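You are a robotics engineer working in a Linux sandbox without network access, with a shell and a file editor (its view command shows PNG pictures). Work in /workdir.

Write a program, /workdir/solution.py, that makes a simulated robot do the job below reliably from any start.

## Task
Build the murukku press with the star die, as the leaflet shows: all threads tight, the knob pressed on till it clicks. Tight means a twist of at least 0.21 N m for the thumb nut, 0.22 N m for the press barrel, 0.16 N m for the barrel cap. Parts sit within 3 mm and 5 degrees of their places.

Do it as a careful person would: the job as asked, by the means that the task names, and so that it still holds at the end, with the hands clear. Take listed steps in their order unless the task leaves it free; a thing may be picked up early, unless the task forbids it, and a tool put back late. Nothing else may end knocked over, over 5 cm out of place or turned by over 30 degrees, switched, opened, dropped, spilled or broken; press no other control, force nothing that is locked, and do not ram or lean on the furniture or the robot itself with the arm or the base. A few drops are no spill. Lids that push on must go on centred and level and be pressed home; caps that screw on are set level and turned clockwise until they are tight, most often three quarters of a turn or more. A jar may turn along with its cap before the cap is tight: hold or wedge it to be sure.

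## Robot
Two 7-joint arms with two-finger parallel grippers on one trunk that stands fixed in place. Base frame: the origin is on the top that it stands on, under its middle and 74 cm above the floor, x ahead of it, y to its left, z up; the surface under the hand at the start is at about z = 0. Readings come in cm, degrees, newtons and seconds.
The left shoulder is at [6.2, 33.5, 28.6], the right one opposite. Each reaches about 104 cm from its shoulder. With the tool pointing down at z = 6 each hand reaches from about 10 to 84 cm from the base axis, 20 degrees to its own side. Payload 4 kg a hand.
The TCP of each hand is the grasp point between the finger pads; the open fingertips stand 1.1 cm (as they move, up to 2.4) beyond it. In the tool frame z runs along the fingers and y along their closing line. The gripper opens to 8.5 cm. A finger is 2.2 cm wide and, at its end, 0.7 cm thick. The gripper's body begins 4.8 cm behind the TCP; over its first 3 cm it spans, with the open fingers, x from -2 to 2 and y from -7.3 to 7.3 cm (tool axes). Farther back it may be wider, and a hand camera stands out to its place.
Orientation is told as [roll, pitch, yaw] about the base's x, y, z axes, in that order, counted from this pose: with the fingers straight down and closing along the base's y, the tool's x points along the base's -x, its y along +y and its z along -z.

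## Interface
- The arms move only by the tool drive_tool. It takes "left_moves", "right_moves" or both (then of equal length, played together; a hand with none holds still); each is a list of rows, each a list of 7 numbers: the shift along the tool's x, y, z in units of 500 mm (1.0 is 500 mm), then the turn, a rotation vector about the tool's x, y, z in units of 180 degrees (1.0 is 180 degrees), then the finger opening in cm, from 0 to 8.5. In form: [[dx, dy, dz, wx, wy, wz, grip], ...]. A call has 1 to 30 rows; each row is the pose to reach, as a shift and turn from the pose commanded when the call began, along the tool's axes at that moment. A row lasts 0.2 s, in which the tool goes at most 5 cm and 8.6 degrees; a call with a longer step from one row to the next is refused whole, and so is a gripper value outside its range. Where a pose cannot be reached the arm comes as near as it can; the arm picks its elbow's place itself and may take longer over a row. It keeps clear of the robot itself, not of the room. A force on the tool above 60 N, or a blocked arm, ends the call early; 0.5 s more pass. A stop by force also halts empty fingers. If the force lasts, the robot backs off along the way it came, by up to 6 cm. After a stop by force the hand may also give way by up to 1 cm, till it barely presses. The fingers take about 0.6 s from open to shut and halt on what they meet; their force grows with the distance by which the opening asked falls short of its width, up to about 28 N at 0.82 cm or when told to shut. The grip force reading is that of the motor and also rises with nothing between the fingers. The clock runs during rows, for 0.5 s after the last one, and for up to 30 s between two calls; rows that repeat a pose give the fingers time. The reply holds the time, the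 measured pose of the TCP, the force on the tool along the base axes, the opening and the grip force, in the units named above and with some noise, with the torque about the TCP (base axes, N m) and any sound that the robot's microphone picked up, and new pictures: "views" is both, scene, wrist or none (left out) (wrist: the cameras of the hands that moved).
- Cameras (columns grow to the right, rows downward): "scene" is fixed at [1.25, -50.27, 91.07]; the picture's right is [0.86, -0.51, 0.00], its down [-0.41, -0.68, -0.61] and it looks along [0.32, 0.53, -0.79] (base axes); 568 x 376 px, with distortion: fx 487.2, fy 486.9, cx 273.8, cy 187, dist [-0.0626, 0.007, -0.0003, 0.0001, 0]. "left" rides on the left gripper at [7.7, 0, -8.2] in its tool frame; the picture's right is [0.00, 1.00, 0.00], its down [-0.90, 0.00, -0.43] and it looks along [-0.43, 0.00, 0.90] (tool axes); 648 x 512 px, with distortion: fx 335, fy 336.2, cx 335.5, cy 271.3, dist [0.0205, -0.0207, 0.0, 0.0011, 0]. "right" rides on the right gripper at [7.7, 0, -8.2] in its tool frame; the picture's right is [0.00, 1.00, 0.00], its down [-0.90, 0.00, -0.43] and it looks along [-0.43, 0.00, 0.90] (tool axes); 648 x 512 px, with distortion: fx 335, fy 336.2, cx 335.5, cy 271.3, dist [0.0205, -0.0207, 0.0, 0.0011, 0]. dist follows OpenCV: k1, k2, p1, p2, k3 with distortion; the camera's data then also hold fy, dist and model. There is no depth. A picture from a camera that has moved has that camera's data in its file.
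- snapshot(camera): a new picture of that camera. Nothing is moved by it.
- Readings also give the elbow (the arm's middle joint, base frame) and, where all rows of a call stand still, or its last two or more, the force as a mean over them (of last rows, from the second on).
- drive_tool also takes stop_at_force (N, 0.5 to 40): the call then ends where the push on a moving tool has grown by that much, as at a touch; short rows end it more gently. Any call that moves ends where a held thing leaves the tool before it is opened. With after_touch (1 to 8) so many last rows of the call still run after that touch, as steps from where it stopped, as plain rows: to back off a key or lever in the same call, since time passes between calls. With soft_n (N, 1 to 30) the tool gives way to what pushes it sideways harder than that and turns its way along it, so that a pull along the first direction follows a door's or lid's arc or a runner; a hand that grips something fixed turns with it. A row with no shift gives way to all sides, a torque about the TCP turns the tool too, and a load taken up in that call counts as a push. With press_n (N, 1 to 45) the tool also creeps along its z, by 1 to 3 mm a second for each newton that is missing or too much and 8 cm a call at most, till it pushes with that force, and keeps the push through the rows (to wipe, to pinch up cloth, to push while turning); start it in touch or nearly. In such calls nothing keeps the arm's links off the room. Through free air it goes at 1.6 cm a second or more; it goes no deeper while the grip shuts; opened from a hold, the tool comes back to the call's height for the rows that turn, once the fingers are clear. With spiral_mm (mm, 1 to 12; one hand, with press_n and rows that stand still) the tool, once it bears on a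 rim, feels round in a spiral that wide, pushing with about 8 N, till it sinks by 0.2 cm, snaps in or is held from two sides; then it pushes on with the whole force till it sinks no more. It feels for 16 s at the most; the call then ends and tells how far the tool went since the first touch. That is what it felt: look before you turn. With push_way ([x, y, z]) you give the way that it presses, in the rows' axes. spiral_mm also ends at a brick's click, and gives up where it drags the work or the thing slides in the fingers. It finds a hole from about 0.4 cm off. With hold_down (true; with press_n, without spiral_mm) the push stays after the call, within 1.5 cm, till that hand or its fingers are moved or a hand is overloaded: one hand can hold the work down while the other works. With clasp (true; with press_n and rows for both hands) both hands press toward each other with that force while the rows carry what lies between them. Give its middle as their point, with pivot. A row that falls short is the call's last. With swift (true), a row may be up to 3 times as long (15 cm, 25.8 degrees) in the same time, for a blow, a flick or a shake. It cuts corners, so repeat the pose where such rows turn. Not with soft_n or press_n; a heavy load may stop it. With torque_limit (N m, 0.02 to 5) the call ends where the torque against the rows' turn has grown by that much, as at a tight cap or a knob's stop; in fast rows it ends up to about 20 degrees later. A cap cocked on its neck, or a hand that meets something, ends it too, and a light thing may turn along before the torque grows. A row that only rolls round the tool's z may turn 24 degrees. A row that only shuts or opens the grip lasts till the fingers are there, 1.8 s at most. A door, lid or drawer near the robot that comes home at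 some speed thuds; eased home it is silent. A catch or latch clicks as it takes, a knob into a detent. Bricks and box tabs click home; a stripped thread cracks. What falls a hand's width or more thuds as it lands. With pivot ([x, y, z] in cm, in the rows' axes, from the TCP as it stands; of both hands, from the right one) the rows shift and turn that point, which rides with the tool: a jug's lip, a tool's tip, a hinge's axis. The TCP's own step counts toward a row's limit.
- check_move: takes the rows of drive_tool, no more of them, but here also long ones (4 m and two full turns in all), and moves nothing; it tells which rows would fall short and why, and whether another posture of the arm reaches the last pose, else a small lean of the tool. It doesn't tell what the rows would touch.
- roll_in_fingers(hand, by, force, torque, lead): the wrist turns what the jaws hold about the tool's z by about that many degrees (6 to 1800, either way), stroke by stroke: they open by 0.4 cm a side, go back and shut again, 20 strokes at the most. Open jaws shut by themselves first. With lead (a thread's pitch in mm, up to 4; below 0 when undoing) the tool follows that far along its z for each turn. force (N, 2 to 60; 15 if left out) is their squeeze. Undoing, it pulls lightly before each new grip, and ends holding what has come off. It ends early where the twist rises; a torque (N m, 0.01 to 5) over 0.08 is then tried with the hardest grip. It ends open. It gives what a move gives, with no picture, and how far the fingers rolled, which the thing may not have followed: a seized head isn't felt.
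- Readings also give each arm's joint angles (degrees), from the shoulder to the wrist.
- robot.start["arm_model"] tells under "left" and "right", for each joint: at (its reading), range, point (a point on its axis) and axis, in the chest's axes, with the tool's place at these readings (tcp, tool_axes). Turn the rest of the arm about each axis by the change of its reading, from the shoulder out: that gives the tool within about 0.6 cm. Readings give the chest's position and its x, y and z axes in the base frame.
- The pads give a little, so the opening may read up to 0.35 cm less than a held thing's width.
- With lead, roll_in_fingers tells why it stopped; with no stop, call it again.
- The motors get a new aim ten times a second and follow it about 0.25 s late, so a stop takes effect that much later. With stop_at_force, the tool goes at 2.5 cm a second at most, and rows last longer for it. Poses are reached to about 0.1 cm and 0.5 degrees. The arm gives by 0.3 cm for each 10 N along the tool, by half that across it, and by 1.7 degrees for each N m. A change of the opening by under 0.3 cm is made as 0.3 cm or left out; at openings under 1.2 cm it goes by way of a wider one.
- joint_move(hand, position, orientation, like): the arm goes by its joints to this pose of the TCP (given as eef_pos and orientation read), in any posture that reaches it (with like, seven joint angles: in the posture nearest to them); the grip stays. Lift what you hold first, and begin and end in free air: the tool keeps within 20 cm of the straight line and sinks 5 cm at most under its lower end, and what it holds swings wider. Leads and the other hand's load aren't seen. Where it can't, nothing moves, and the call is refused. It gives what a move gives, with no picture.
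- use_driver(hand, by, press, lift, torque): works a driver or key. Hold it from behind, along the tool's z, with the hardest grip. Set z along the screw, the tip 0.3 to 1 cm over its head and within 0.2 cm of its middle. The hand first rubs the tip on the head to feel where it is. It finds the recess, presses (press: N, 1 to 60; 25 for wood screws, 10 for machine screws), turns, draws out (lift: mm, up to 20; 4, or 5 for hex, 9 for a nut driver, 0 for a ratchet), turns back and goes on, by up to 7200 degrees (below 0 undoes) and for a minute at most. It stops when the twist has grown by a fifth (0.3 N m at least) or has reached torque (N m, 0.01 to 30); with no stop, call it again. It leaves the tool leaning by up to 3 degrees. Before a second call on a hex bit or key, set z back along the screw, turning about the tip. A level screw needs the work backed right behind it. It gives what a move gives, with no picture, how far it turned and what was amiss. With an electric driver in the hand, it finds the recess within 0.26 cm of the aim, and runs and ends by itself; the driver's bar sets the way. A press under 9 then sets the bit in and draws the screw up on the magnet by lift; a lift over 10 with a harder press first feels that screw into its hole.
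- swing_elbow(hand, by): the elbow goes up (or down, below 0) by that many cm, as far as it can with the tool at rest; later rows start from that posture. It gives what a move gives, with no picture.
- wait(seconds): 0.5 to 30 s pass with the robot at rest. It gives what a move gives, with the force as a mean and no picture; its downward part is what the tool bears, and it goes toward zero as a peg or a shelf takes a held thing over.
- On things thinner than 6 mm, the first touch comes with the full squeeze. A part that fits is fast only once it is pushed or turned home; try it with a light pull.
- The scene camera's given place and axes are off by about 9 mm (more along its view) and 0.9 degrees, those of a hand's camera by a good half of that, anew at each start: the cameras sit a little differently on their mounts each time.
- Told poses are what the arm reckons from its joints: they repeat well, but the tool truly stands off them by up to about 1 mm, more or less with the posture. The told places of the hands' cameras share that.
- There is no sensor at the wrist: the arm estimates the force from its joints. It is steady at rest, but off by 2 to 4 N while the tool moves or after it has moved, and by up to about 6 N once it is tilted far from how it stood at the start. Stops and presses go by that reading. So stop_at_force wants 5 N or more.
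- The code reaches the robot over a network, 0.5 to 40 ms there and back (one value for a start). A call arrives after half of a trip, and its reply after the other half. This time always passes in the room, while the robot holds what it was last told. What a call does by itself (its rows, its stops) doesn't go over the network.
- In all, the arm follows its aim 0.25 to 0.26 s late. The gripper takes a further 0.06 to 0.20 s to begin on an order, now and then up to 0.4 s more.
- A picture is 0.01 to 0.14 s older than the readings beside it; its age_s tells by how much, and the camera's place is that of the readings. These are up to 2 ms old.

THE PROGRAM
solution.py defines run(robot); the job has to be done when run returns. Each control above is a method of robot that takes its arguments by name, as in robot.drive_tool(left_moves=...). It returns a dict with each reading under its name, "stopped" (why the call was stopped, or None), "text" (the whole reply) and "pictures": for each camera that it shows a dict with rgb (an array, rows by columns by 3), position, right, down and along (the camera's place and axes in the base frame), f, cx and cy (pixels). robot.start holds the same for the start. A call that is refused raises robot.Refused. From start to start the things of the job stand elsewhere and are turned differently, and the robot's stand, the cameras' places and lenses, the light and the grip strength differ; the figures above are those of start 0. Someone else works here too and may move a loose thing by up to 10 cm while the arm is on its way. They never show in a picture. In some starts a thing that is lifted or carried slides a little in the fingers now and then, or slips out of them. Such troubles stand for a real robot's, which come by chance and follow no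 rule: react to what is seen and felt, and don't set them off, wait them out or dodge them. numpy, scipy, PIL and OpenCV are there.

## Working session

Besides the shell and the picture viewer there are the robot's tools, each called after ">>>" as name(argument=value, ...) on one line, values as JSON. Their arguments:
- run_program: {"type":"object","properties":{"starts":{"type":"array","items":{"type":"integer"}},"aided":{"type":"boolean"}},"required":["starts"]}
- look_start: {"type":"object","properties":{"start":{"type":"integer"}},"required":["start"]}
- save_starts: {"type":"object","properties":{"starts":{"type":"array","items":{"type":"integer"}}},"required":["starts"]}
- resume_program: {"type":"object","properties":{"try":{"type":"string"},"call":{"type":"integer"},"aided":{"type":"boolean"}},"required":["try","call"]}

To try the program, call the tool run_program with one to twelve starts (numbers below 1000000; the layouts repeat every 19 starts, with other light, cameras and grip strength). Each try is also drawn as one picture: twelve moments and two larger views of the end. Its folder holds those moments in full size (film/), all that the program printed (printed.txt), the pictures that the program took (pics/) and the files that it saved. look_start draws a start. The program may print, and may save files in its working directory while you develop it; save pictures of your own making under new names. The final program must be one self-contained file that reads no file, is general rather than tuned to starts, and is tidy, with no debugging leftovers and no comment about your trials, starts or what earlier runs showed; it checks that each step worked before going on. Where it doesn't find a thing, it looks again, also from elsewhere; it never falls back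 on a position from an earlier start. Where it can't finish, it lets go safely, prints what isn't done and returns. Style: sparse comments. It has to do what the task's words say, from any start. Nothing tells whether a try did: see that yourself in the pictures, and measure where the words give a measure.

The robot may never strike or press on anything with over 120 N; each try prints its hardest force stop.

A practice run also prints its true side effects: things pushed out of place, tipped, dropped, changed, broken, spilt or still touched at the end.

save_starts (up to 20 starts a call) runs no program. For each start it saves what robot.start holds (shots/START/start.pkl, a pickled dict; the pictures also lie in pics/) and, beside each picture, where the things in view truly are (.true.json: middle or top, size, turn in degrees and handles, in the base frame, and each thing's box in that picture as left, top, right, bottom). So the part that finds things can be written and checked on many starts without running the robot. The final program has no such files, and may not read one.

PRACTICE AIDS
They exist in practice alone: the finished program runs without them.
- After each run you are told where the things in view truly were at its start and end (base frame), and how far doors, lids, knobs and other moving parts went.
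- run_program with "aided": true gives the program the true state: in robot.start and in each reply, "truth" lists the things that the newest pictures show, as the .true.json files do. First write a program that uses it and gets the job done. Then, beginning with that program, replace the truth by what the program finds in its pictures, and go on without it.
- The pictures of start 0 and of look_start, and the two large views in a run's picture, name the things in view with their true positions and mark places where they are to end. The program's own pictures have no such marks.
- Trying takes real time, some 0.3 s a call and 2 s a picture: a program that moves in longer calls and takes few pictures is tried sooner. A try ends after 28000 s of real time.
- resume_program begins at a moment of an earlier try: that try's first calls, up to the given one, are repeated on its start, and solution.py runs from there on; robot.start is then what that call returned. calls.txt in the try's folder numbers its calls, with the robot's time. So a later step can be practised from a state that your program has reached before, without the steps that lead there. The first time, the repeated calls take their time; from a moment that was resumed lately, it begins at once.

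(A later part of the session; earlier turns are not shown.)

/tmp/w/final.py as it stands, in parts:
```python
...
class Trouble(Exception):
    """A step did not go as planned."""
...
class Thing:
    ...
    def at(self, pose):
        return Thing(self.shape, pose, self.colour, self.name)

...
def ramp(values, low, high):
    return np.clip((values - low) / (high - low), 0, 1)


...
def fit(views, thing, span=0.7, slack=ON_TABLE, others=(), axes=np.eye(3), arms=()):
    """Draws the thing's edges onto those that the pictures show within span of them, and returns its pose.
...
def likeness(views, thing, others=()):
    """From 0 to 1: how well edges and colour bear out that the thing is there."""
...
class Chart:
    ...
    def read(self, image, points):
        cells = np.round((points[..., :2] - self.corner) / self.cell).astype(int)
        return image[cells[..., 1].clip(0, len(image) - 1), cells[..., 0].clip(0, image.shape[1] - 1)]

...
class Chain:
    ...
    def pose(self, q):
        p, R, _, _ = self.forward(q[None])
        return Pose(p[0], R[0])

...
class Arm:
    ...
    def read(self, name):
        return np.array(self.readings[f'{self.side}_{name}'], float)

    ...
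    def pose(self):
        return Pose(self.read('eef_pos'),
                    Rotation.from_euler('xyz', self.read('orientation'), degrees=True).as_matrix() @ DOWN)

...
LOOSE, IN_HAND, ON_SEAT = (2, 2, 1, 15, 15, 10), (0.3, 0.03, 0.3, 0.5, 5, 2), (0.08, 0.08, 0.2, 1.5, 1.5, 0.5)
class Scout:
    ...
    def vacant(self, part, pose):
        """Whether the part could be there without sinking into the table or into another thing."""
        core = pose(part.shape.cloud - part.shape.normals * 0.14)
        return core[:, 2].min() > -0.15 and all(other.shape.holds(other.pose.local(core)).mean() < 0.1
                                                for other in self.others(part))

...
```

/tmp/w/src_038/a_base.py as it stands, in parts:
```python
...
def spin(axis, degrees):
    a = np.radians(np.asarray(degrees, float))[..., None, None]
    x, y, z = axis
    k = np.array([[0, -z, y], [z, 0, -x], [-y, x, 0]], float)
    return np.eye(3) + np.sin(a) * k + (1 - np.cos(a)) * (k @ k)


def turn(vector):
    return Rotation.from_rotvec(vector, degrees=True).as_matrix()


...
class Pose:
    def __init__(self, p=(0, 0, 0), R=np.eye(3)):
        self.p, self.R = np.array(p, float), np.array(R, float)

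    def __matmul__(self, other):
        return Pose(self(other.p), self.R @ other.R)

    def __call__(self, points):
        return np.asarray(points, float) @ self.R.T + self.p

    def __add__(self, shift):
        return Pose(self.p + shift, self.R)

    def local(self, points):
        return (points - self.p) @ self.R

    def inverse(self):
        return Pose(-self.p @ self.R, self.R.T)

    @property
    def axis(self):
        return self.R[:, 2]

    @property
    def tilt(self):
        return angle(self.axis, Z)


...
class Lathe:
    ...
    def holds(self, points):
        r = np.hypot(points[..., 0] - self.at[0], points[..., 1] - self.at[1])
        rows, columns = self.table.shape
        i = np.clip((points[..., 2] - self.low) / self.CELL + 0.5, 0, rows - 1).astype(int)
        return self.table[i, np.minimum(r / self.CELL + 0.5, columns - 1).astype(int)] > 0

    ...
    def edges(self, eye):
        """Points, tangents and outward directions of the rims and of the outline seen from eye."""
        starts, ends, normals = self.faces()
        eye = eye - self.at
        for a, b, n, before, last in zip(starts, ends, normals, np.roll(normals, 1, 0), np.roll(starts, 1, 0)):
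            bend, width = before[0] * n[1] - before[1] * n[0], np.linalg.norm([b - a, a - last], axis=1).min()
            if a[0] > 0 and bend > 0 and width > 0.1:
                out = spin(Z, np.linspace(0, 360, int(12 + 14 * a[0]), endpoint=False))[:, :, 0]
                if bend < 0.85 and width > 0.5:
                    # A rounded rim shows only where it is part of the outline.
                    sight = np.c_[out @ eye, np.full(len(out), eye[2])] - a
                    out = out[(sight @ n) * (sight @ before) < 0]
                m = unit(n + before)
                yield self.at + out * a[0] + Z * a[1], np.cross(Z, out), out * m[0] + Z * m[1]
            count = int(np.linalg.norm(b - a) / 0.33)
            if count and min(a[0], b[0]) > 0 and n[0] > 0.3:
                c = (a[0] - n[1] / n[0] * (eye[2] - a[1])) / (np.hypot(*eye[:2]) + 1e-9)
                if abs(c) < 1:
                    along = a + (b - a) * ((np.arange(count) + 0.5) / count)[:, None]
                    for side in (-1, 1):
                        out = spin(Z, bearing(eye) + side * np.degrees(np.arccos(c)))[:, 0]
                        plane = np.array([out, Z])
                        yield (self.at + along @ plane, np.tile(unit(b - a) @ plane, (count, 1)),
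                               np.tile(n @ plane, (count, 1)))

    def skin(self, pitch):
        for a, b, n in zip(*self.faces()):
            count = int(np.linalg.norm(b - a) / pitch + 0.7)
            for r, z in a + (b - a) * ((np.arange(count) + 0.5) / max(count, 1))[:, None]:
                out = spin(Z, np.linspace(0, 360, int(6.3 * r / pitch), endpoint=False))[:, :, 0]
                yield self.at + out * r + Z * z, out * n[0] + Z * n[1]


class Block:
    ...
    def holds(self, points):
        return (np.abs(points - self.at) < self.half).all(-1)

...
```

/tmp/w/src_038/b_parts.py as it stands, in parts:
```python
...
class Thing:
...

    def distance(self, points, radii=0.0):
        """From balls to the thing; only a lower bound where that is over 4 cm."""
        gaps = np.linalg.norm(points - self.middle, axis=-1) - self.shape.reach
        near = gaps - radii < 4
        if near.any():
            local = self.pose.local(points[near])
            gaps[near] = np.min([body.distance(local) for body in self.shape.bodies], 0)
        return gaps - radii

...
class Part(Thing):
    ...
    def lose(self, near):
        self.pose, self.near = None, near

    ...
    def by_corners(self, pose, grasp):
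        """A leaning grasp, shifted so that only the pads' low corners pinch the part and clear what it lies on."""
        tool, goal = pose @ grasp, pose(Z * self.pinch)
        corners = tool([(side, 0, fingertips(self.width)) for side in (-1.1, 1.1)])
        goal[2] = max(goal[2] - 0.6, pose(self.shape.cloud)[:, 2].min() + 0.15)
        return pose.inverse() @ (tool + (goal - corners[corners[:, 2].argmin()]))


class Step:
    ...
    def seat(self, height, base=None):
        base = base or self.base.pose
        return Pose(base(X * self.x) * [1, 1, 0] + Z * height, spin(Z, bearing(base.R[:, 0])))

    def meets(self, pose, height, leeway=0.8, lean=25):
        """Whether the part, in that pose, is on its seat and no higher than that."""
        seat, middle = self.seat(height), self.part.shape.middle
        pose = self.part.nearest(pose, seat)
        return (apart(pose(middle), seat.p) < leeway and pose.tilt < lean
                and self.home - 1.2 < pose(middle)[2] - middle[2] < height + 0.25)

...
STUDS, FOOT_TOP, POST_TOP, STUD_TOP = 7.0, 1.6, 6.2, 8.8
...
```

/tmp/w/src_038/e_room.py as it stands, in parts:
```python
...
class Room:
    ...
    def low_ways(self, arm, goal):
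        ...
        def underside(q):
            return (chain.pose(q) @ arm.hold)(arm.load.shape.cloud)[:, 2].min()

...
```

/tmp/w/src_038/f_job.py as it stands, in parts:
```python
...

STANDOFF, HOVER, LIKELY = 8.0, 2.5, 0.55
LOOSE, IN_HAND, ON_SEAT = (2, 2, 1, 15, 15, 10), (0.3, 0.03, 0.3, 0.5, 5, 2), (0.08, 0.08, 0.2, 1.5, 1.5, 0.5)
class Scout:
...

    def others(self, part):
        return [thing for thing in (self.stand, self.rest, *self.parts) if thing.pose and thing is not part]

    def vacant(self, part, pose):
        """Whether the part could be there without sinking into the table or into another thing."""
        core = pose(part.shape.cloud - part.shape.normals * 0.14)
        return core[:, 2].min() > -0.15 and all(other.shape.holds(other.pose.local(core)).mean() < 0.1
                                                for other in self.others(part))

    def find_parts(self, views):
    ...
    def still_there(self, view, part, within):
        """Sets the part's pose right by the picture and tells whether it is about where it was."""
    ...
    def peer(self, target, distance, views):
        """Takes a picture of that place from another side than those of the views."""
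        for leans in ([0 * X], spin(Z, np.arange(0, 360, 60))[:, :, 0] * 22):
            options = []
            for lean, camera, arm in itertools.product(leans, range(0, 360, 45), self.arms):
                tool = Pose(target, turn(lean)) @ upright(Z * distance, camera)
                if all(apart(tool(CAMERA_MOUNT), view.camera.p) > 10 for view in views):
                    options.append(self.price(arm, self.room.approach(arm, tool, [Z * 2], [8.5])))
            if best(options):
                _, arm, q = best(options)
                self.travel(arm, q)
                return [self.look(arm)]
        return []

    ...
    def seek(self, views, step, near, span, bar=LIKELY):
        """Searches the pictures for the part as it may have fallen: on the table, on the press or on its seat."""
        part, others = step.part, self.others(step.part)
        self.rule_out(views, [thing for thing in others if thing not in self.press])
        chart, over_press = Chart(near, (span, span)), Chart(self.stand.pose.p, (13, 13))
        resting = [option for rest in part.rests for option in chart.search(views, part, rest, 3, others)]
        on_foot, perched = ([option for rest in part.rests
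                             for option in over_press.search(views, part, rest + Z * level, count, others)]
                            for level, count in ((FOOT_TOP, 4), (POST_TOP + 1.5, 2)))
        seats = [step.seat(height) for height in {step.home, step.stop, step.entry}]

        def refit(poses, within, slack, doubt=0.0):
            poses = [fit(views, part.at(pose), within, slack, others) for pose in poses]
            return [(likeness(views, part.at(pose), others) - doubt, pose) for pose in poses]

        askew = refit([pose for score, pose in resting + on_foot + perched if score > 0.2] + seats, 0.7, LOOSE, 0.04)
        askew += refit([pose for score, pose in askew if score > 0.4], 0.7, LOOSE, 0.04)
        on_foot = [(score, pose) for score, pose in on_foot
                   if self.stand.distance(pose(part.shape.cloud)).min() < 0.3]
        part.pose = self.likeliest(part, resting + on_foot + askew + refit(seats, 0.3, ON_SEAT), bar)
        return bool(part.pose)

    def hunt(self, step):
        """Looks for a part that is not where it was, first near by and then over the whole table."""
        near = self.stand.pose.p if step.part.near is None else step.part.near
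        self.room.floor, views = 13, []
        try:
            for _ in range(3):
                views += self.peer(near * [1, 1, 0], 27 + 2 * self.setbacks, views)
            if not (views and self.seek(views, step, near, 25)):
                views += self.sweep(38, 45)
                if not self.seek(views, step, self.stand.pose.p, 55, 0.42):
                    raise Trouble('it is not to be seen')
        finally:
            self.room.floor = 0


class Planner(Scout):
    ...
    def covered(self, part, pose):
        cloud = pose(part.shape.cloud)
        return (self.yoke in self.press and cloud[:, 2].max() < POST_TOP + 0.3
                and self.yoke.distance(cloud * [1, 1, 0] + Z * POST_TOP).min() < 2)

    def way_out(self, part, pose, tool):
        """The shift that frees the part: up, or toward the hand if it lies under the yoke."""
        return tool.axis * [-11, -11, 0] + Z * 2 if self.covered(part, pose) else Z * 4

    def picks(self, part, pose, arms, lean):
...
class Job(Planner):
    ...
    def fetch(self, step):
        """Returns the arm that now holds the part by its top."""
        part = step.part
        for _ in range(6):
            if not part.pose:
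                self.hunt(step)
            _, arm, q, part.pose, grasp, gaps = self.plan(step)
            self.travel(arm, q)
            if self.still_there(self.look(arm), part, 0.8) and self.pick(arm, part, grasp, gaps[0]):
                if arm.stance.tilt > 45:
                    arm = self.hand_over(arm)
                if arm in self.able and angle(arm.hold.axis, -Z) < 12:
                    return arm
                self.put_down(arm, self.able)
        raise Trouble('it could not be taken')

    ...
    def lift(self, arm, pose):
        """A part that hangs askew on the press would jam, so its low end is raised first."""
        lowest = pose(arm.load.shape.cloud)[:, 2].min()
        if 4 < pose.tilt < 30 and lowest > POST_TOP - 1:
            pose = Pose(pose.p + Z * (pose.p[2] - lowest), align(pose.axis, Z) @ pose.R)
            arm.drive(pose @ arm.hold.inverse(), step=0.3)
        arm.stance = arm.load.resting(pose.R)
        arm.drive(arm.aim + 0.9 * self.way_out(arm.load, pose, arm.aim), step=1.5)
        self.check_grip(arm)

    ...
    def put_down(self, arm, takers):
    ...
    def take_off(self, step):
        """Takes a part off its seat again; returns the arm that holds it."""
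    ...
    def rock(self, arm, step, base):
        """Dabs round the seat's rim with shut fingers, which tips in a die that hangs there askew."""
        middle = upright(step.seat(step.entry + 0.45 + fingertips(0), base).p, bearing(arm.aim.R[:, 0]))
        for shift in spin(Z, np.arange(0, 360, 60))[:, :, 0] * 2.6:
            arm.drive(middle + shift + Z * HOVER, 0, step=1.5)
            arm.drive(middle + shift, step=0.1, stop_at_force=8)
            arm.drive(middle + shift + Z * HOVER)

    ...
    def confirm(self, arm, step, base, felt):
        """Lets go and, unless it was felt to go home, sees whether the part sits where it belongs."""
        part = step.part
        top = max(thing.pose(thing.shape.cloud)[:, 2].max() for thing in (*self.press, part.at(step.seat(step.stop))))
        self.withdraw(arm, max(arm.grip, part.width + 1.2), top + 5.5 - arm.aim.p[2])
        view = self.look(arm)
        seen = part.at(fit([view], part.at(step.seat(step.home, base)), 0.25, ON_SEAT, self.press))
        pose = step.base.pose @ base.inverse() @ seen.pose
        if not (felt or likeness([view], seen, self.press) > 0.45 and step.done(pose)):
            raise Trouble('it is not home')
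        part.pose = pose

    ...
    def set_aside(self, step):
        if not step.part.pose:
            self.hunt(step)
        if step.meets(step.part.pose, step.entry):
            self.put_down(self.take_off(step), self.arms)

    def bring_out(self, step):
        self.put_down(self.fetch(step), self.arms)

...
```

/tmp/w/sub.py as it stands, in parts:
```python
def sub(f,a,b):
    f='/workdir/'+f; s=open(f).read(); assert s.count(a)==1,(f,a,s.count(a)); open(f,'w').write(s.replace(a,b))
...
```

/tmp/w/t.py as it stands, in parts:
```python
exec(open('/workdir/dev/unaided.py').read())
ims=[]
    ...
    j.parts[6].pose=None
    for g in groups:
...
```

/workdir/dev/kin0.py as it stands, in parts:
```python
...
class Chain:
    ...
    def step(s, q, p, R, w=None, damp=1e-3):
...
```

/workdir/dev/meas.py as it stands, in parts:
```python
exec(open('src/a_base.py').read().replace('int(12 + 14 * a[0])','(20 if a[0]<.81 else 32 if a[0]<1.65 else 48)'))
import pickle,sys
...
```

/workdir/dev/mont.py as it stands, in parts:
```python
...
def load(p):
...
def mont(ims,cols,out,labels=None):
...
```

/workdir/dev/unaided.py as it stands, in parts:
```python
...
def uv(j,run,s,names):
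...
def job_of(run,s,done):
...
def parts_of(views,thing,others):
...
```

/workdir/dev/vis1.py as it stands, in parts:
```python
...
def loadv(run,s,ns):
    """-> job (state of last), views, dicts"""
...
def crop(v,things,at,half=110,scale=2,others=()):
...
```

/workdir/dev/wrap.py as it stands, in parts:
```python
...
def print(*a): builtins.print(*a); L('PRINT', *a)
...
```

View /workdir/my/a.jpg

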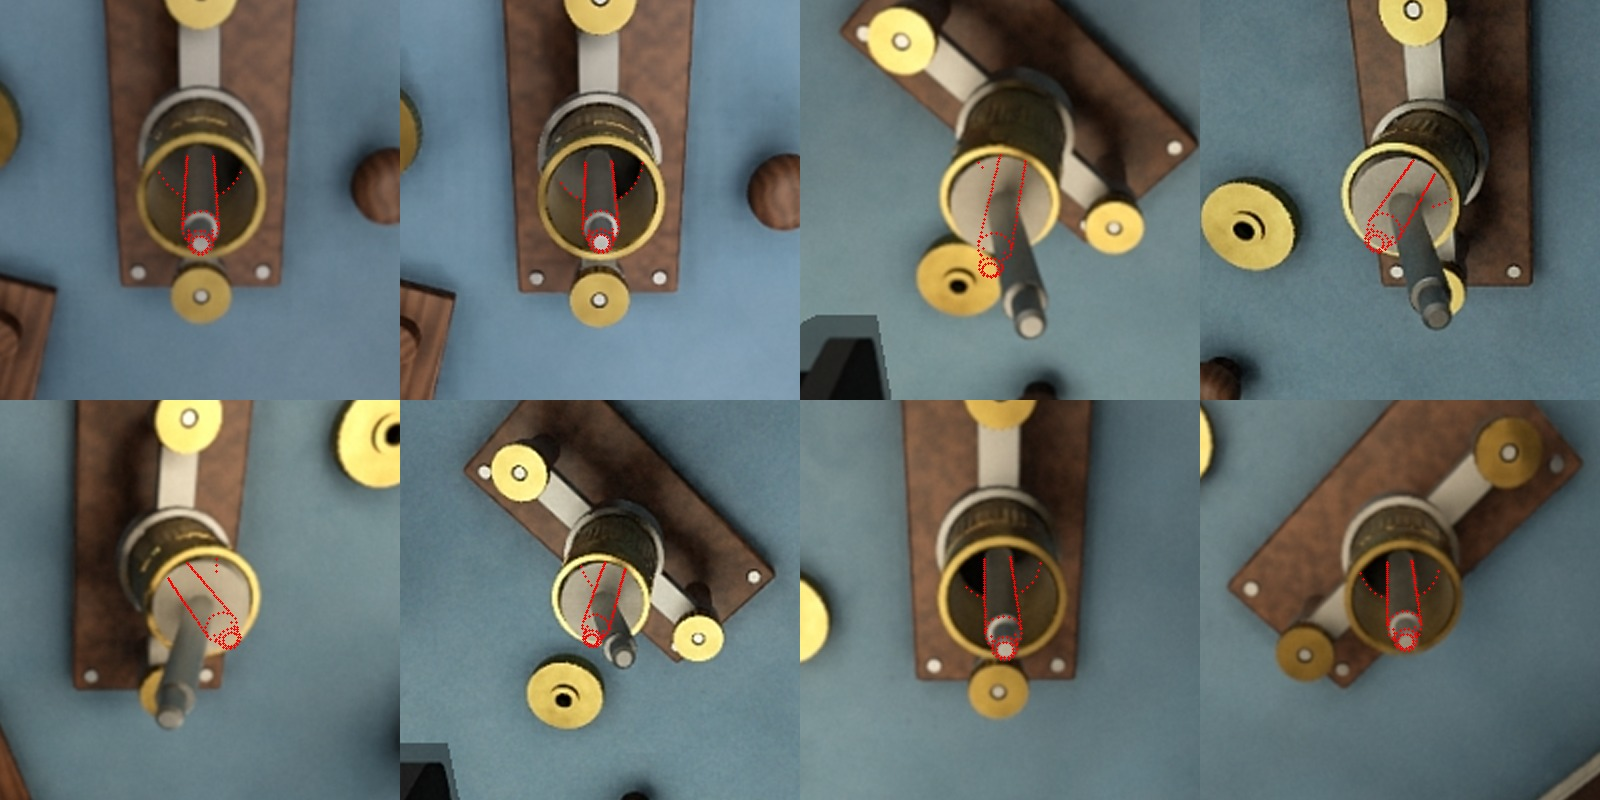

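```bash
cd /workdir; cat > /tmp/w/ed.py <<'EOF'
exec(open('/workdir/dev/sub.py').read())
F='src/f_job.py'
sub('src/b_parts.py', '''    def distance(self, points, radii=0.0):
        """From balls''', '''    @property
    def heights(self):
        return self.pose(self.shape.cloud)[:, 2]

    def distance(self, points, radii=0.0):
        """From balls''')
sub(F, '''        core = pose(part.shape.cloud - part.shape.normals * 0.14)
        return core[:, 2].min() > -0.15 and all(other.shape.holds(other.pose.local(core)).mean() < 0.1
                                                for other in self.others(part))
''', '''        core = pose(part.shape.cloud - part.shape.normals * 0.14) + Z * 0.15
        return core[:, 2].min() > 0 and all(other.shape.holds(other.pose.local(core)).mean() < 0.1
                                            for other in self.others(part))
''')
sub(F, '''        seats = [step.seat(height) for height in {step.home, step.stop, step.entry}]
''', '''        seats = [step.seat(height) for height in {step.home, step.stop, step.entry}]
        cocked = [step.seat(step.entry - 0.5) @ Pose(R=turn(way * degrees))
                  for degrees, count in ((10, 6), (22, 12)) for way in compass(count)]
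''')
sub(F, '''        askew = refit([pose for score, pose in resting + on_foot + perched if score > 0.2] + seats, 0.7, LOOSE, 0.04)
        askew += refit([pose for score, pose in askew if score > 0.4], 0.7, LOOSE, 0.04)
''', '''        hints = [pose for score, pose in resting + on_foot + perched if score > 0.2]
        askew = refit(hints + seats + cocked, 0.7, LOOSE, 0.04)
        askew += refit([pose for score, pose in askew if score > 0.4], 0.7, LOOSE, 0.04)
''')
sub('src/a_base.py', '''def turn(vector):''', '''def compass(count):
    """That many level directions, evenly spread."""
    return spin(Z, np.linspace(0, 360, count, endpoint=False))[:, :, 0]


def turn(vector):''')
sub('src/a_base.py', "out = spin(Z, np.linspace(0, 360, int(12 + 14 * a[0]), endpoint=False))[:, :, 0]", "out = compass(int(12 + 14 * a[0]))")
sub('src/a_base.py', "out = spin(Z, np.linspace(0, 360, int(6.3 * r / pitch), endpoint=False))[:, :, 0]", "out = compass(int(6.3 * r / pitch))")
sub(F, "spin(Z, np.arange(0, 360, 60))[:, :, 0] * 22", "compass(6) * 22")
sub(F, "spin(Z, np.arange(0, 360, 60))[:, :, 0] * 2.6", "compass(6) * 2.6")
EOF
python3 /tmp/w/ed.py; export OMP_NUM_THREADS=1 OPENBLAS_NUM_THREADS=1; python3 /tmp/w/t.py
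cat > /tmp/w/t2.py <<'EOF'
exec(open('/workdir/dev/unaided.py').read())
j=job_of(38,115,5); st=j.steps[5]; p=st.part
vs=uv(j,38,115,(504,507,510,513,516,519,525,528,531)); p.pose=None; j.parts[6].pose=Pose([16.1,14.1,0]); j.parts[7].pose=Pose([11.4,2.5,0])
r=j.seek(vs,st,j.stand.pose.p,55,.42); print(r, r and p.middle, r and p.pose.tilt, r and parts_of(vs,p,j.others(p)))
EOF
SRC=/tmp/w/src_038 python3 /tmp/w/t2.py
```

```text
107 [38.96 -9.99  0.01] [array([-0.02,  0.07, -0.1 , -0.61, -0.18,  0.4 ]), array([-0.38, -0.36,  1.45,  0.15, -0.08, -0.02])]
(527, 530, 533) True [ 38.99 -10.14  13.61] 0.34225297688329 (np.float64(0.76), np.float64(0.66), 352) seat (np.float64(0.76), np.float64(0.66), 352) 10
(559, 562, 565) True [ 39.03 -10.07  13.66] 0.22176199541446065 (np.float64(0.8), np.float64(0.68), 350) seat (np.float64(0.8), np.float64(0.68), 350) 10
115 [28.98 19.98  0.01] [array([ 0.13, -0.05, -0.76, -0.46,  0.  ,  0.14]), array([-0.59, -0.65, -0.17,  0.11,  0.22,  0.21])]
(407, 410, 413) True [30.33 20.12 19.65] 15.075394926096651 (np.float64(0.62), np.float64(0.85), 419) seat (np.float64(0.14), np.float64(0.78), 340) 10
(439, 442, 445) False False False False seat (np.float64(0.31), np.float64(0.92), 356) 10
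(471, 475, 478) True [30.39 20.1  19.68] 16.55181963933735 (np.float64(0.64), np.float64(0.87), 416) seat (np.float64(0.3), np.float64(0.76), 338) 11
(504, 507, 510) False False False False seat (np.float64(0.23), np.float64(0.81), 354) 11
(542, 545, 548) True [28.92 20.06 13.73] 0.4250427209062955 (np.float64(0.8), np.float64(0.4), 349) seat (np.float64(0.8), np.float64(0.4), 349) 9
(556, 559, 562) True [28.93 20.07 13.63] 0.24089307698174078 (np.float64(0.72), np.float64(0.39), 348) seat (np.float64(0.72), np.float64(0.39), 348) 8
False False False False
```

View /workdir/my/a.jpg

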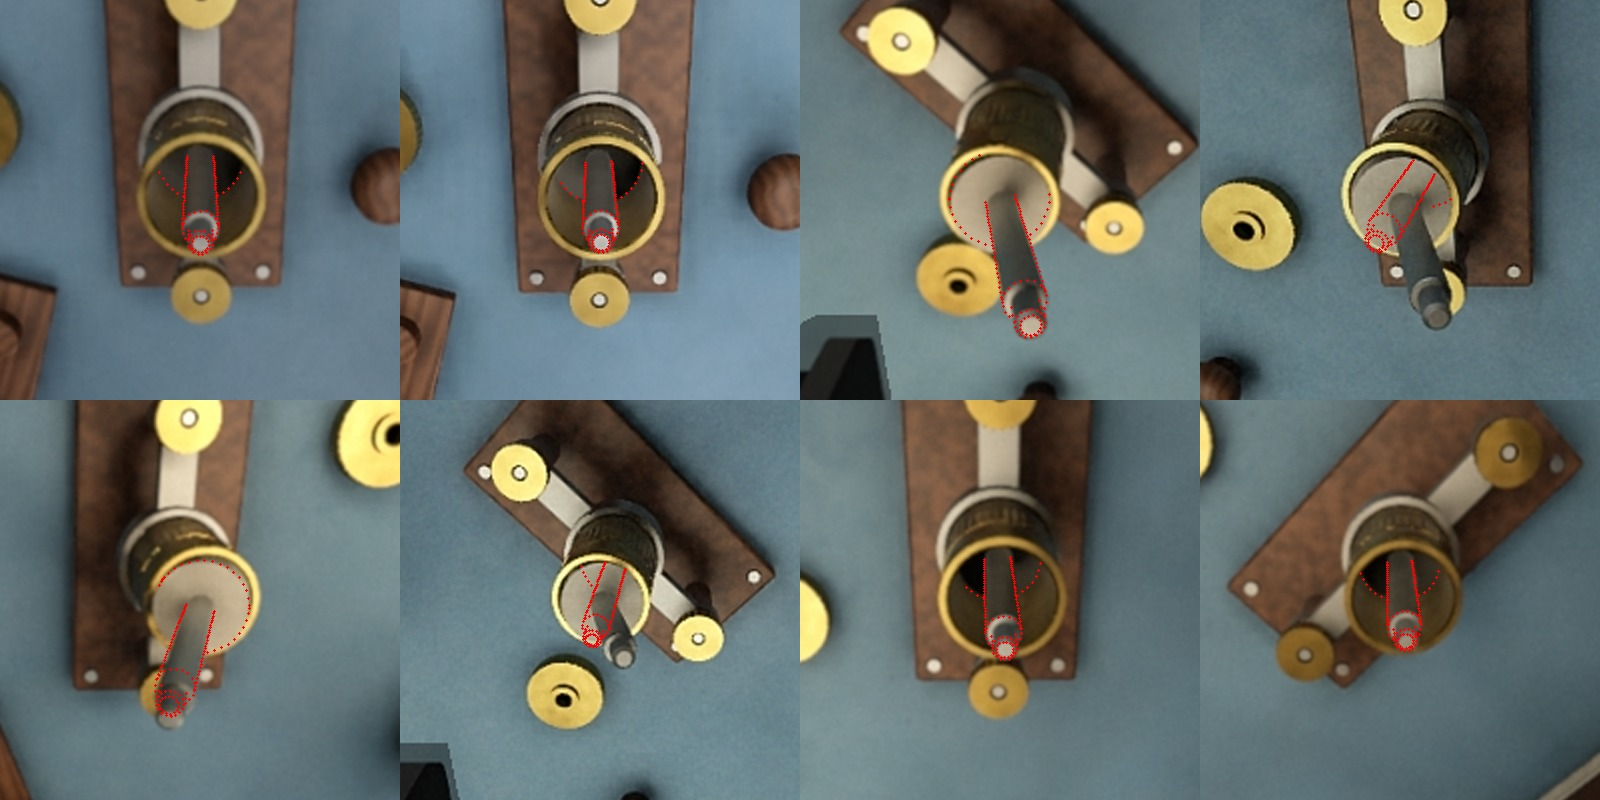

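```bash
cd /workdir; cat > /tmp/w/t2.py <<'EOF'
exec(open('/workdir/dev/unaided.py').read())
j=job_of(38,115,5); st=j.steps[5]; p=st.part; j.parts[6].pose=None; ims=[]
for g in [(407,410,413),(439,442,445),(471,475,478),(504,507,510)]:
    vs=uv(j,38,115,g); oth=j.others(p)
    for depth in (.5,1.2):
        cocked = [st.seat(st.entry - depth) @ Pose(R=turn(way * degrees)) for degrees, count in ((10, 6), (22, 12)) for way in compass(count)]
        out=[]
        for P in cocked:
            sc=[]
            for k in range(3):
                P=fit(vs,p.at(P),.7,LOOSE,oth); sc.append(round(likeness(vs,p.at(P),oth),2))
            out.append((sc,P))
        out.sort(key=lambda o:-o[0][-1])
        print(g,depth,[(sc,P.p.round(1).tolist(),round(P.tilt),j.vacant(p,P)) for sc,P in out[:3]])
    ims+=[crop(v,[p.at(out[0][1])],j.stand.pose.p+Z*17,100,2,oth) for v in vs]
mont(ims,4,'/workdir/my/a.jpg')
EOF
export OMP_NUM_THREADS=1 OPENBLAS_NUM_THREADS=1; python3 /tmp/w/t2.py
```

```text
(407, 410, 413) 0.5 [([np.float64(0.56), np.float64(0.62), np.float64(0.85)], [28.8, 20.1, 14.3], 16, True), ([np.float64(0.39), np.float64(0.47), np.float64(0.85)], [28.8, 20.1, 14.3], 16, True), ([np.float64(0.47), np.float64(0.46), np.float64(0.46)], [28.7, 19.9, 14.3], 22, True)]
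(407, 410, 413) 1.2 [([np.float64(0.49), np.float64(0.6), np.float64(0.6)], [28.5, 20.0, 13.2], 16, True), ([np.float64(0.37), np.float64(0.4), np.float64(0.51)], [28.7, 20.1, 14.6], 18, True), ([np.float64(0.42), np.float64(0.45), np.float64(0.47)], [28.9, 20.2, 13.9], 11, True)]
(439, 442, 445) 0.5 [([np.float64(0.55), np.float64(0.56), np.float64(0.69)], [28.3, 20.0, 13.7], 20, True), ([np.float64(0.53), np.float64(0.58), np.float64(0.58)], [28.9, 20.0, 14.1], 12, True), ([np.float64(0.36), np.float64(0.38), np.float64(0.36)], [28.5, 20.3, 14.1], 23, True)]
(439, 442, 445) 1.2 [([np.float64(0.55), np.float64(0.58), np.float64(0.69)], [28.3, 20.0, 13.7], 20, True), ([np.float64(0.58), np.float64(0.58), np.float64(0.58)], [28.9, 20.0, 13.9], 13, True), ([np.float64(0.36), np.float64(0.35), np.float64(0.36)], [28.6, 20.3, 14.3], 21, True)]
(471, 475, 478) 0.5 [([np.float64(0.46), np.float64(0.64), np.float64(0.79)], [28.8, 20.0, 14.2], 16, True), ([np.float64(0.46), np.float64(0.5), np.float64(0.54)], [28.5, 20.0, 13.7], 19, True), ([np.float64(0.46), np.float64(0.44), np.float64(0.45)], [28.8, 20.3, 14.9], 24, True)]
(471, 475, 478) 1.2 [([np.float64(0.5), np.float64(0.64), np.float64(0.78)], [28.8, 20.0, 14.3], 16, True), ([np.float64(0.46), np.float64(0.45), np.float64(0.46)], [28.2, 20.6, 13.6], 26, True), ([np.float64(0.44), np.float64(0.44), np.float64(0.43)], [28.1, 20.0, 13.5], 24, False)]
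(504, 507, 510) 0.5 [([np.float64(0.56), np.float64(0.56), np.float64(0.68)], [28.6, 20.0, 13.3], 16, True), ([np.float64(0.44), np.float64(0.44), np.float64(0.46)], [28.9, 20.0, 14.1], 10, True), ([np.float64(0.39), np.float64(0.4), np.float64(0.41)], [28.9, 19.7, 15.2], 25, True)]
(504, 507, 510) 1.2 [([np.float64(0.55), np.float64(0.69), np.float64(0.8)], [28.8, 20.0, 14.2], 16, True), ([np.float64(0.41), np.float64(0.48), np.float64(0.48)], [28.7, 19.7, 14.9], 24, True), ([np.float64(0.45), np.float64(0.44), np.float64(0.46)], [28.9, 20.0, 14.1], 11, True)]
```

View /workdir/my/a.jpg

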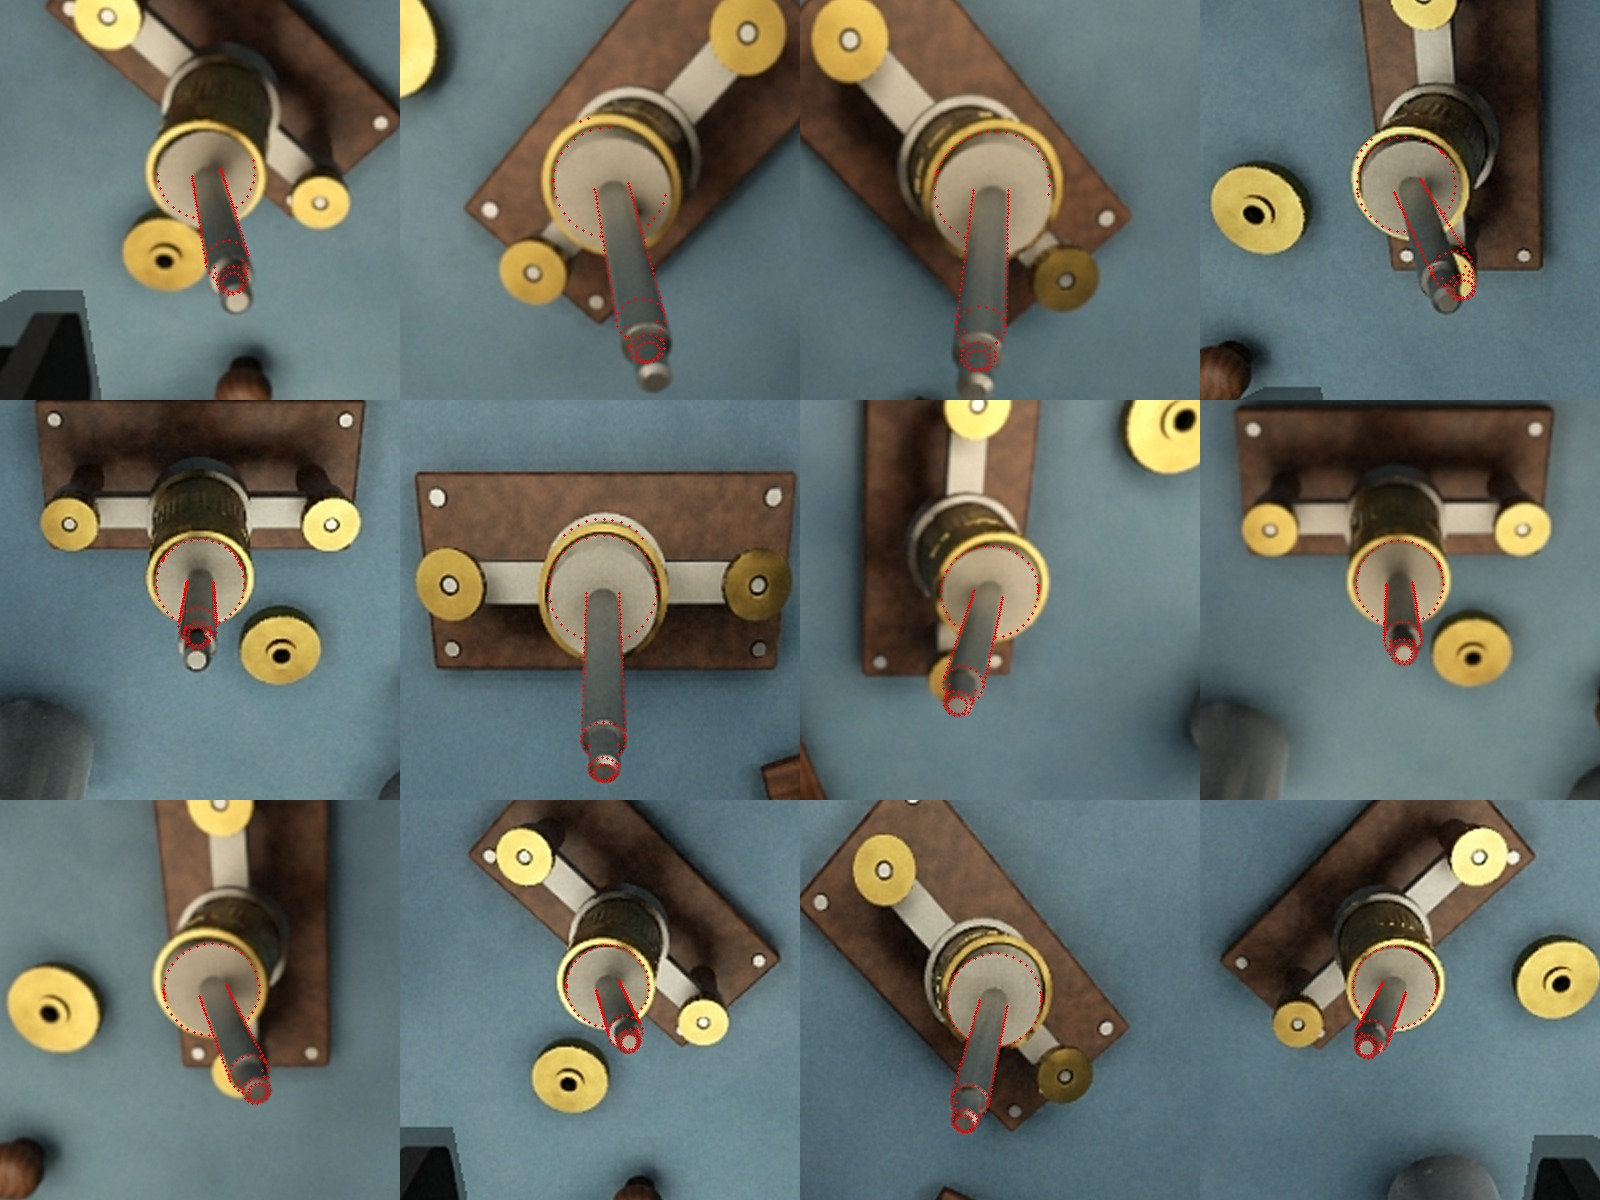

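```bash
cd /workdir; cat > /tmp/w/ed.py <<'EOF'
exec(open('/workdir/dev/sub.py').read())
F='src/f_job.py'
sub(F, "for degrees, count in ((10, 6), (22, 12)) for way", "for degrees, count in ((14, 10), (25, 10)) for way")
sub(F, "cocked = [step.seat(step.entry - 0.5)", "cocked = [step.seat(step.entry - 0.7)")
sub(F, '''        hints = [pose for score, pose in resting + on_foot + perched if score > 0.2]
        askew = refit(hints + seats + cocked, 0.7, LOOSE, 0.04)
        askew += refit([pose for score, pose in askew if score > 0.4], 0.7, LOOSE, 0.04)
''', '''        askew, hints = [], [pose for score, pose in resting + on_foot + perched if score > 0.2] + seats + cocked
        for count in (8, 4, 2, 0):
            drawn = sorted(refit(hints, 0.7, LOOSE, 0.04), key=lambda option: -option[0])
            askew, hints = askew + drawn, [pose for score, pose in drawn[:count] if score > 0.35]
''')
sub(F, '''        cloud = pose(part.shape.cloud)
        return (self.yoke in self.press and cloud[:, 2].max() < POST_TOP + 0.3
                and self.yoke.distance(cloud * [1, 1, 0] + Z * POST_TOP).min() < 2)
''', '''        cloud = pose(part.shape.cloud)
        return (self.yoke in self.press and cloud[:, 2].max() < POST_TOP + 0.3
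                and self.yoke.distance(cloud * [1, 1, 0] + Z * POST_TOP).min() < 2)
''')
sub(F, '''        """The shift that frees the part: up, or toward the hand if it lies under the yoke."""
        return tool.axis * [-11, -11, 0] + Z * 2 if self.covered(part, pose) else Z * 4
''', '''        """The shift that frees the part: up and off the press, or toward the hand if it lies under the yoke."""
        if self.covered(part, pose):
            return tool.axis * [-11, -11, 0] + Z * 2
        lowest = part.at(pose).heights.min()
        return Z * (max(4, self.press_top + 2 - lowest) if lowest > ALOFT else 4)
''')
sub(F, '''        lowest = pose(arm.load.shape.cloud)[:, 2].min()
        if 4 < pose.tilt < 30 and lowest > POST_TOP - 1:
''', '''        lowest = arm.load.at(pose).heights.min()
        if 4 < pose.tilt < 40 and lowest > ALOFT:
''')
sub(F, '''        top = max(thing.pose(thing.shape.cloud)[:, 2].max() for thing in (*self.press, part.at(step.seat(step.stop))))
''', '''        top = max(self.press_top, part.at(step.seat(step.stop)).heights.max())
''')
sub(F, '''    def others(self, part):
''', '''    @property
    def press_top(self):
        return max(thing.heights.max() for thing in self.press)

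    def others(self, part):
''')
sub(F, "STANDOFF, HOVER, LIKELY = 8.0, 2.5, 0.55", "STANDOFF, HOVER, ALOFT, LIKELY = 8.0, 2.5, POST_TOP - 1, 0.55")
sub('src/e_room.py', "return (chain.pose(q) @ arm.hold)(arm.load.shape.cloud)[:, 2].min()", "return arm.load.at(chain.pose(q) @ arm.hold).heights.min()")
sub('src/b_parts.py', "goal[2] = max(goal[2] - 0.6, pose(self.shape.cloud)[:, 2].min() + 0.15)", "goal[2] = max(goal[2] - 0.6, self.at(pose).heights.min() + 0.15)")
sub(F, '''        self.room.floor, views = 13, []
        try:
            for _ in range(3):
                views += self.peer(near * [1, 1, 0], 27 + 2 * self.setbacks, views)
''', '''        perched = step.part.at(step.seat(step.entry))
        height = max(27, perched.heights.max() + 4) + 2 * self.setbacks
        self.room.floor, views = 13, []
        self.room.things.append(perched)
        try:
            for _ in range(3):
                views += self.peer(near * [1, 1, 0], height, views)
''')
sub(F, '''        finally:
            self.room.floor = 0
''', '''        finally:
            self.room.floor = 0
            self.room.things.remove(perched)
''')
sub(F, '''        if not step.part.pose:
            self.hunt(step)
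        if step.meets(step.part.pose, step.entry):
            self.put_down(self.take_off(step), self.arms)
''', '''        part = step.part
        if not part.pose:
            self.hunt(step)
        if step.meets(part.pose, step.stop + 0.3):
            self.put_down(self.take_off(step), self.arms)
        elif part.heights.min() > ALOFT:
            self.bring_out(step)
        elif not all(self.still_there(view, part, 0.8) for view in self.peer(part.middle, 16, [])):
            part.lose(step.base.pose.p)
            raise Trouble('it may still be on the press')
''')
EOF
python3 /tmp/w/ed.py; export OMP_NUM_THREADS=1 OPENBLAS_NUM_THREADS=1; python3 /tmp/w/t.py | sed 's/np.float64//g'; time python3 dev/ev_seek.py 021 024 028 033 | cut -c1-200
```

```text
107 [38.96 -9.99  0.01] [array([-0.02,  0.07, -0.1 , -0.61, -0.18,  0.4 ]), array([-0.38, -0.36,  1.45,  0.15, -0.08, -0.02])]
(527, 530, 533) True [ 38.99 -10.14  13.61] 0.34225297688329 ((0.76), (0.66), 352) seat ((0.76), (0.66), 352) 11
(559, 562, 565) True [ 39.03 -10.07  13.66] 0.22176199541446065 ((0.8), (0.68), 350) seat ((0.8), (0.68), 350) 11
115 [28.98 19.98  0.01] [array([ 0.13, -0.05, -0.76, -0.46,  0.  ,  0.14]), array([-0.59, -0.65, -0.17,  0.11,  0.22,  0.21])]
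(407, 410, 413) True [30.5  20.14 20.13] 16.286535250349072 ((0.86), (0.87), 450) seat ((0.14), (0.78), 340) 10
(439, 442, 445) True [30.46 20.08 20.13] 16.377982787938585 ((0.84), (0.95), 445) seat ((0.31), (0.92), 356) 12
(471, 475, 478) True [30.49 20.13 20.12] 16.347339843946205 ((0.79), (0.89), 447) seat ((0.3), (0.76), 338) 13
(504, 507, 510) True [30.5  20.08 20.09] 16.18043700497563 ((0.81), (0.95), 443) seat ((0.23), (0.81), 354) 14
(542, 545, 548) True [28.92 20.06 13.73] 0.4250427209062955 ((0.8), (0.4), 349) seat ((0.8), (0.4), 349) 12
(556, 559, 562) True [28.93 20.07 13.63] 0.24089307698174078 ((0.72), (0.39), 348) seat ((0.72), (0.39), 348) 10
Still running in the background as job /tmp/bash_jobs.1000/f5a6c11b1fd1 (pid 9184).
```

```bash
cd /workdir; tail -n +11 /tmp/bash_jobs.1000/f5a6c11b1fd1/stdout; cat /tmp/bash_jobs.1000/f5a6c11b1fd1/stderr
cat > /tmp/w/t3.py <<'EOF'
exec(open('/workdir/dev/unaided.py').read())
import re
rows=[]; ims=[]
for f in sorted(sum([glob.glob(f'/workdir/runs/{r}_start*/log.txt') for r in ('021','024','028','033')],[])):
    run,s=int(f[14:17]),int(f[23:-8]); n=None
    for l in open(f):
        if l.startswith('look'): n=int(l.split()[1])
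        if l.startswith('confirm plunger'):
            j,vs,ds=loadv(run,s,n); st=j.steps[5]; p=st.part; v=vs[0]
            th=p.at(fit(vs,p.at(st.seat(st.home)),.25,ON_SEAT,j.press)); a=parts_of(vs,th,j.press)
            red,green,blue=cv2.split(np.log(cv2.GaussianBlur(v.picture['rgb'].astype(np.float32),(0,0),.7)+10))
            v.colours['lit']=ramp(np.maximum(red,blue),3.3,3.7); out=[]
            for c in ('warm','lit','brass'):
                th.colour=c; out.append(parts_of(vs,th,j.press)[1])
            rows.append((float(l.split()[-1]),run,s,n,*map(float,a),*map(float,out),crop(v,[],th.pose.p+Z*9,130,1)))
rows.sort(key=lambda r:r[0])
for r in rows[:12]: print(r[:-1])
mont([r[-1] for r in rows[:12]],6,'/workdir/my/a.jpg')
EOF
export OMP_NUM_THREADS=1 OPENBLAS_NUM_THREADS=1; python3 /tmp/w/t3.py
```

```text
48 cases
21 57 32 star die True err 0.2 0.82 truth [(array([54. ,  9.8,  3.6]), 90)] old False None None None [('', [-1.2, 0.3, -0.0])] 10s
21 57 41 star die True err 0.2 0.86 truth [(array([54. ,  9.8,  3.6]), 90)] old True [ 29.82 -14.31   2.02] 12 0.66 [('', [-1.2, 0.3, -0.0])] 11s
21 57 45 star die True err 25.5 0.67 truth [(array([54. ,  9.8,  3.6]), 90)] old False None None None [('', [-0.8, 0.2, -0.0])] 13s
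21 65 42 plunger True err 0.2 0.56 truth [(array([33.4, 14.1,  1.3]), 99)] old True [33.58 14.29  1.28] 99 0.56 [('cap', [0.5, 0.5, -0.0])] 11s
28 86 21 thumb nut False err None 0 truth [(array([ 34. , -22. ,   8.1]), 0)] old False None None None [] 10s
33 95 37 star die True err 0.8 0.71 truth [(array([ 39.3, -10.1,   8. ]), 25)] old True [ 39.18 -10.01   8.81] 8 0.71 [] 18s
33 95 42 star die True err 0.8 0.71 truth [(array([ 39.3, -10.2,   8. ]), 26)] old True [ 39.21 -10.04   8.79] 8 0.71 [] 23s

real	7m15.867s
user	14m9.764s
sys	0m0.747s
(0.46, 28, 88, 37, 0.85, 0.27, 120.0, 0.51, 0.51, 0.1)
(0.55, 21, 59, 39, 0.82, 0.38, 121.0, 0.64, 0.64, 0.05)
(0.55, 33, 94, 37, 0.88, 0.33, 121.0, 0.7, 0.7, 0.08)
(0.56, 21, 61, 51, 0.86, 0.36, 119.0, 0.51, 0.51, 0.01)
(0.57, 33, 94, 51, 0.89, 0.32, 120.0, 0.69, 0.69, 0.12)
(0.61, 24, 77, 45, 0.85, 0.34, 119.0, 0.72, 0.72, 0.18)
(0.64, 24, 77, 59, 0.87, 0.35, 120.0, 0.73, 0.73, 0.1)
(0.65, 28, 81, 38, 0.85, 0.39, 119.0, 0.51, 0.51, 0.05)
(0.68, 21, 53, 37, 0.83, 0.44, 120.0, 0.66, 0.66, 0.05)
(0.68, 28, 83, 37, 0.82, 0.41, 121.0, 0.73, 0.73, 0.2)
(0.69, 28, 82, 37, 0.89, 0.39, 121.0, 0.71, 0.71, 0.06)
(0.7, 24, 68, 42, 0.89, 0.4, 117.0, 0.95, 0.95, 0.06)
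```

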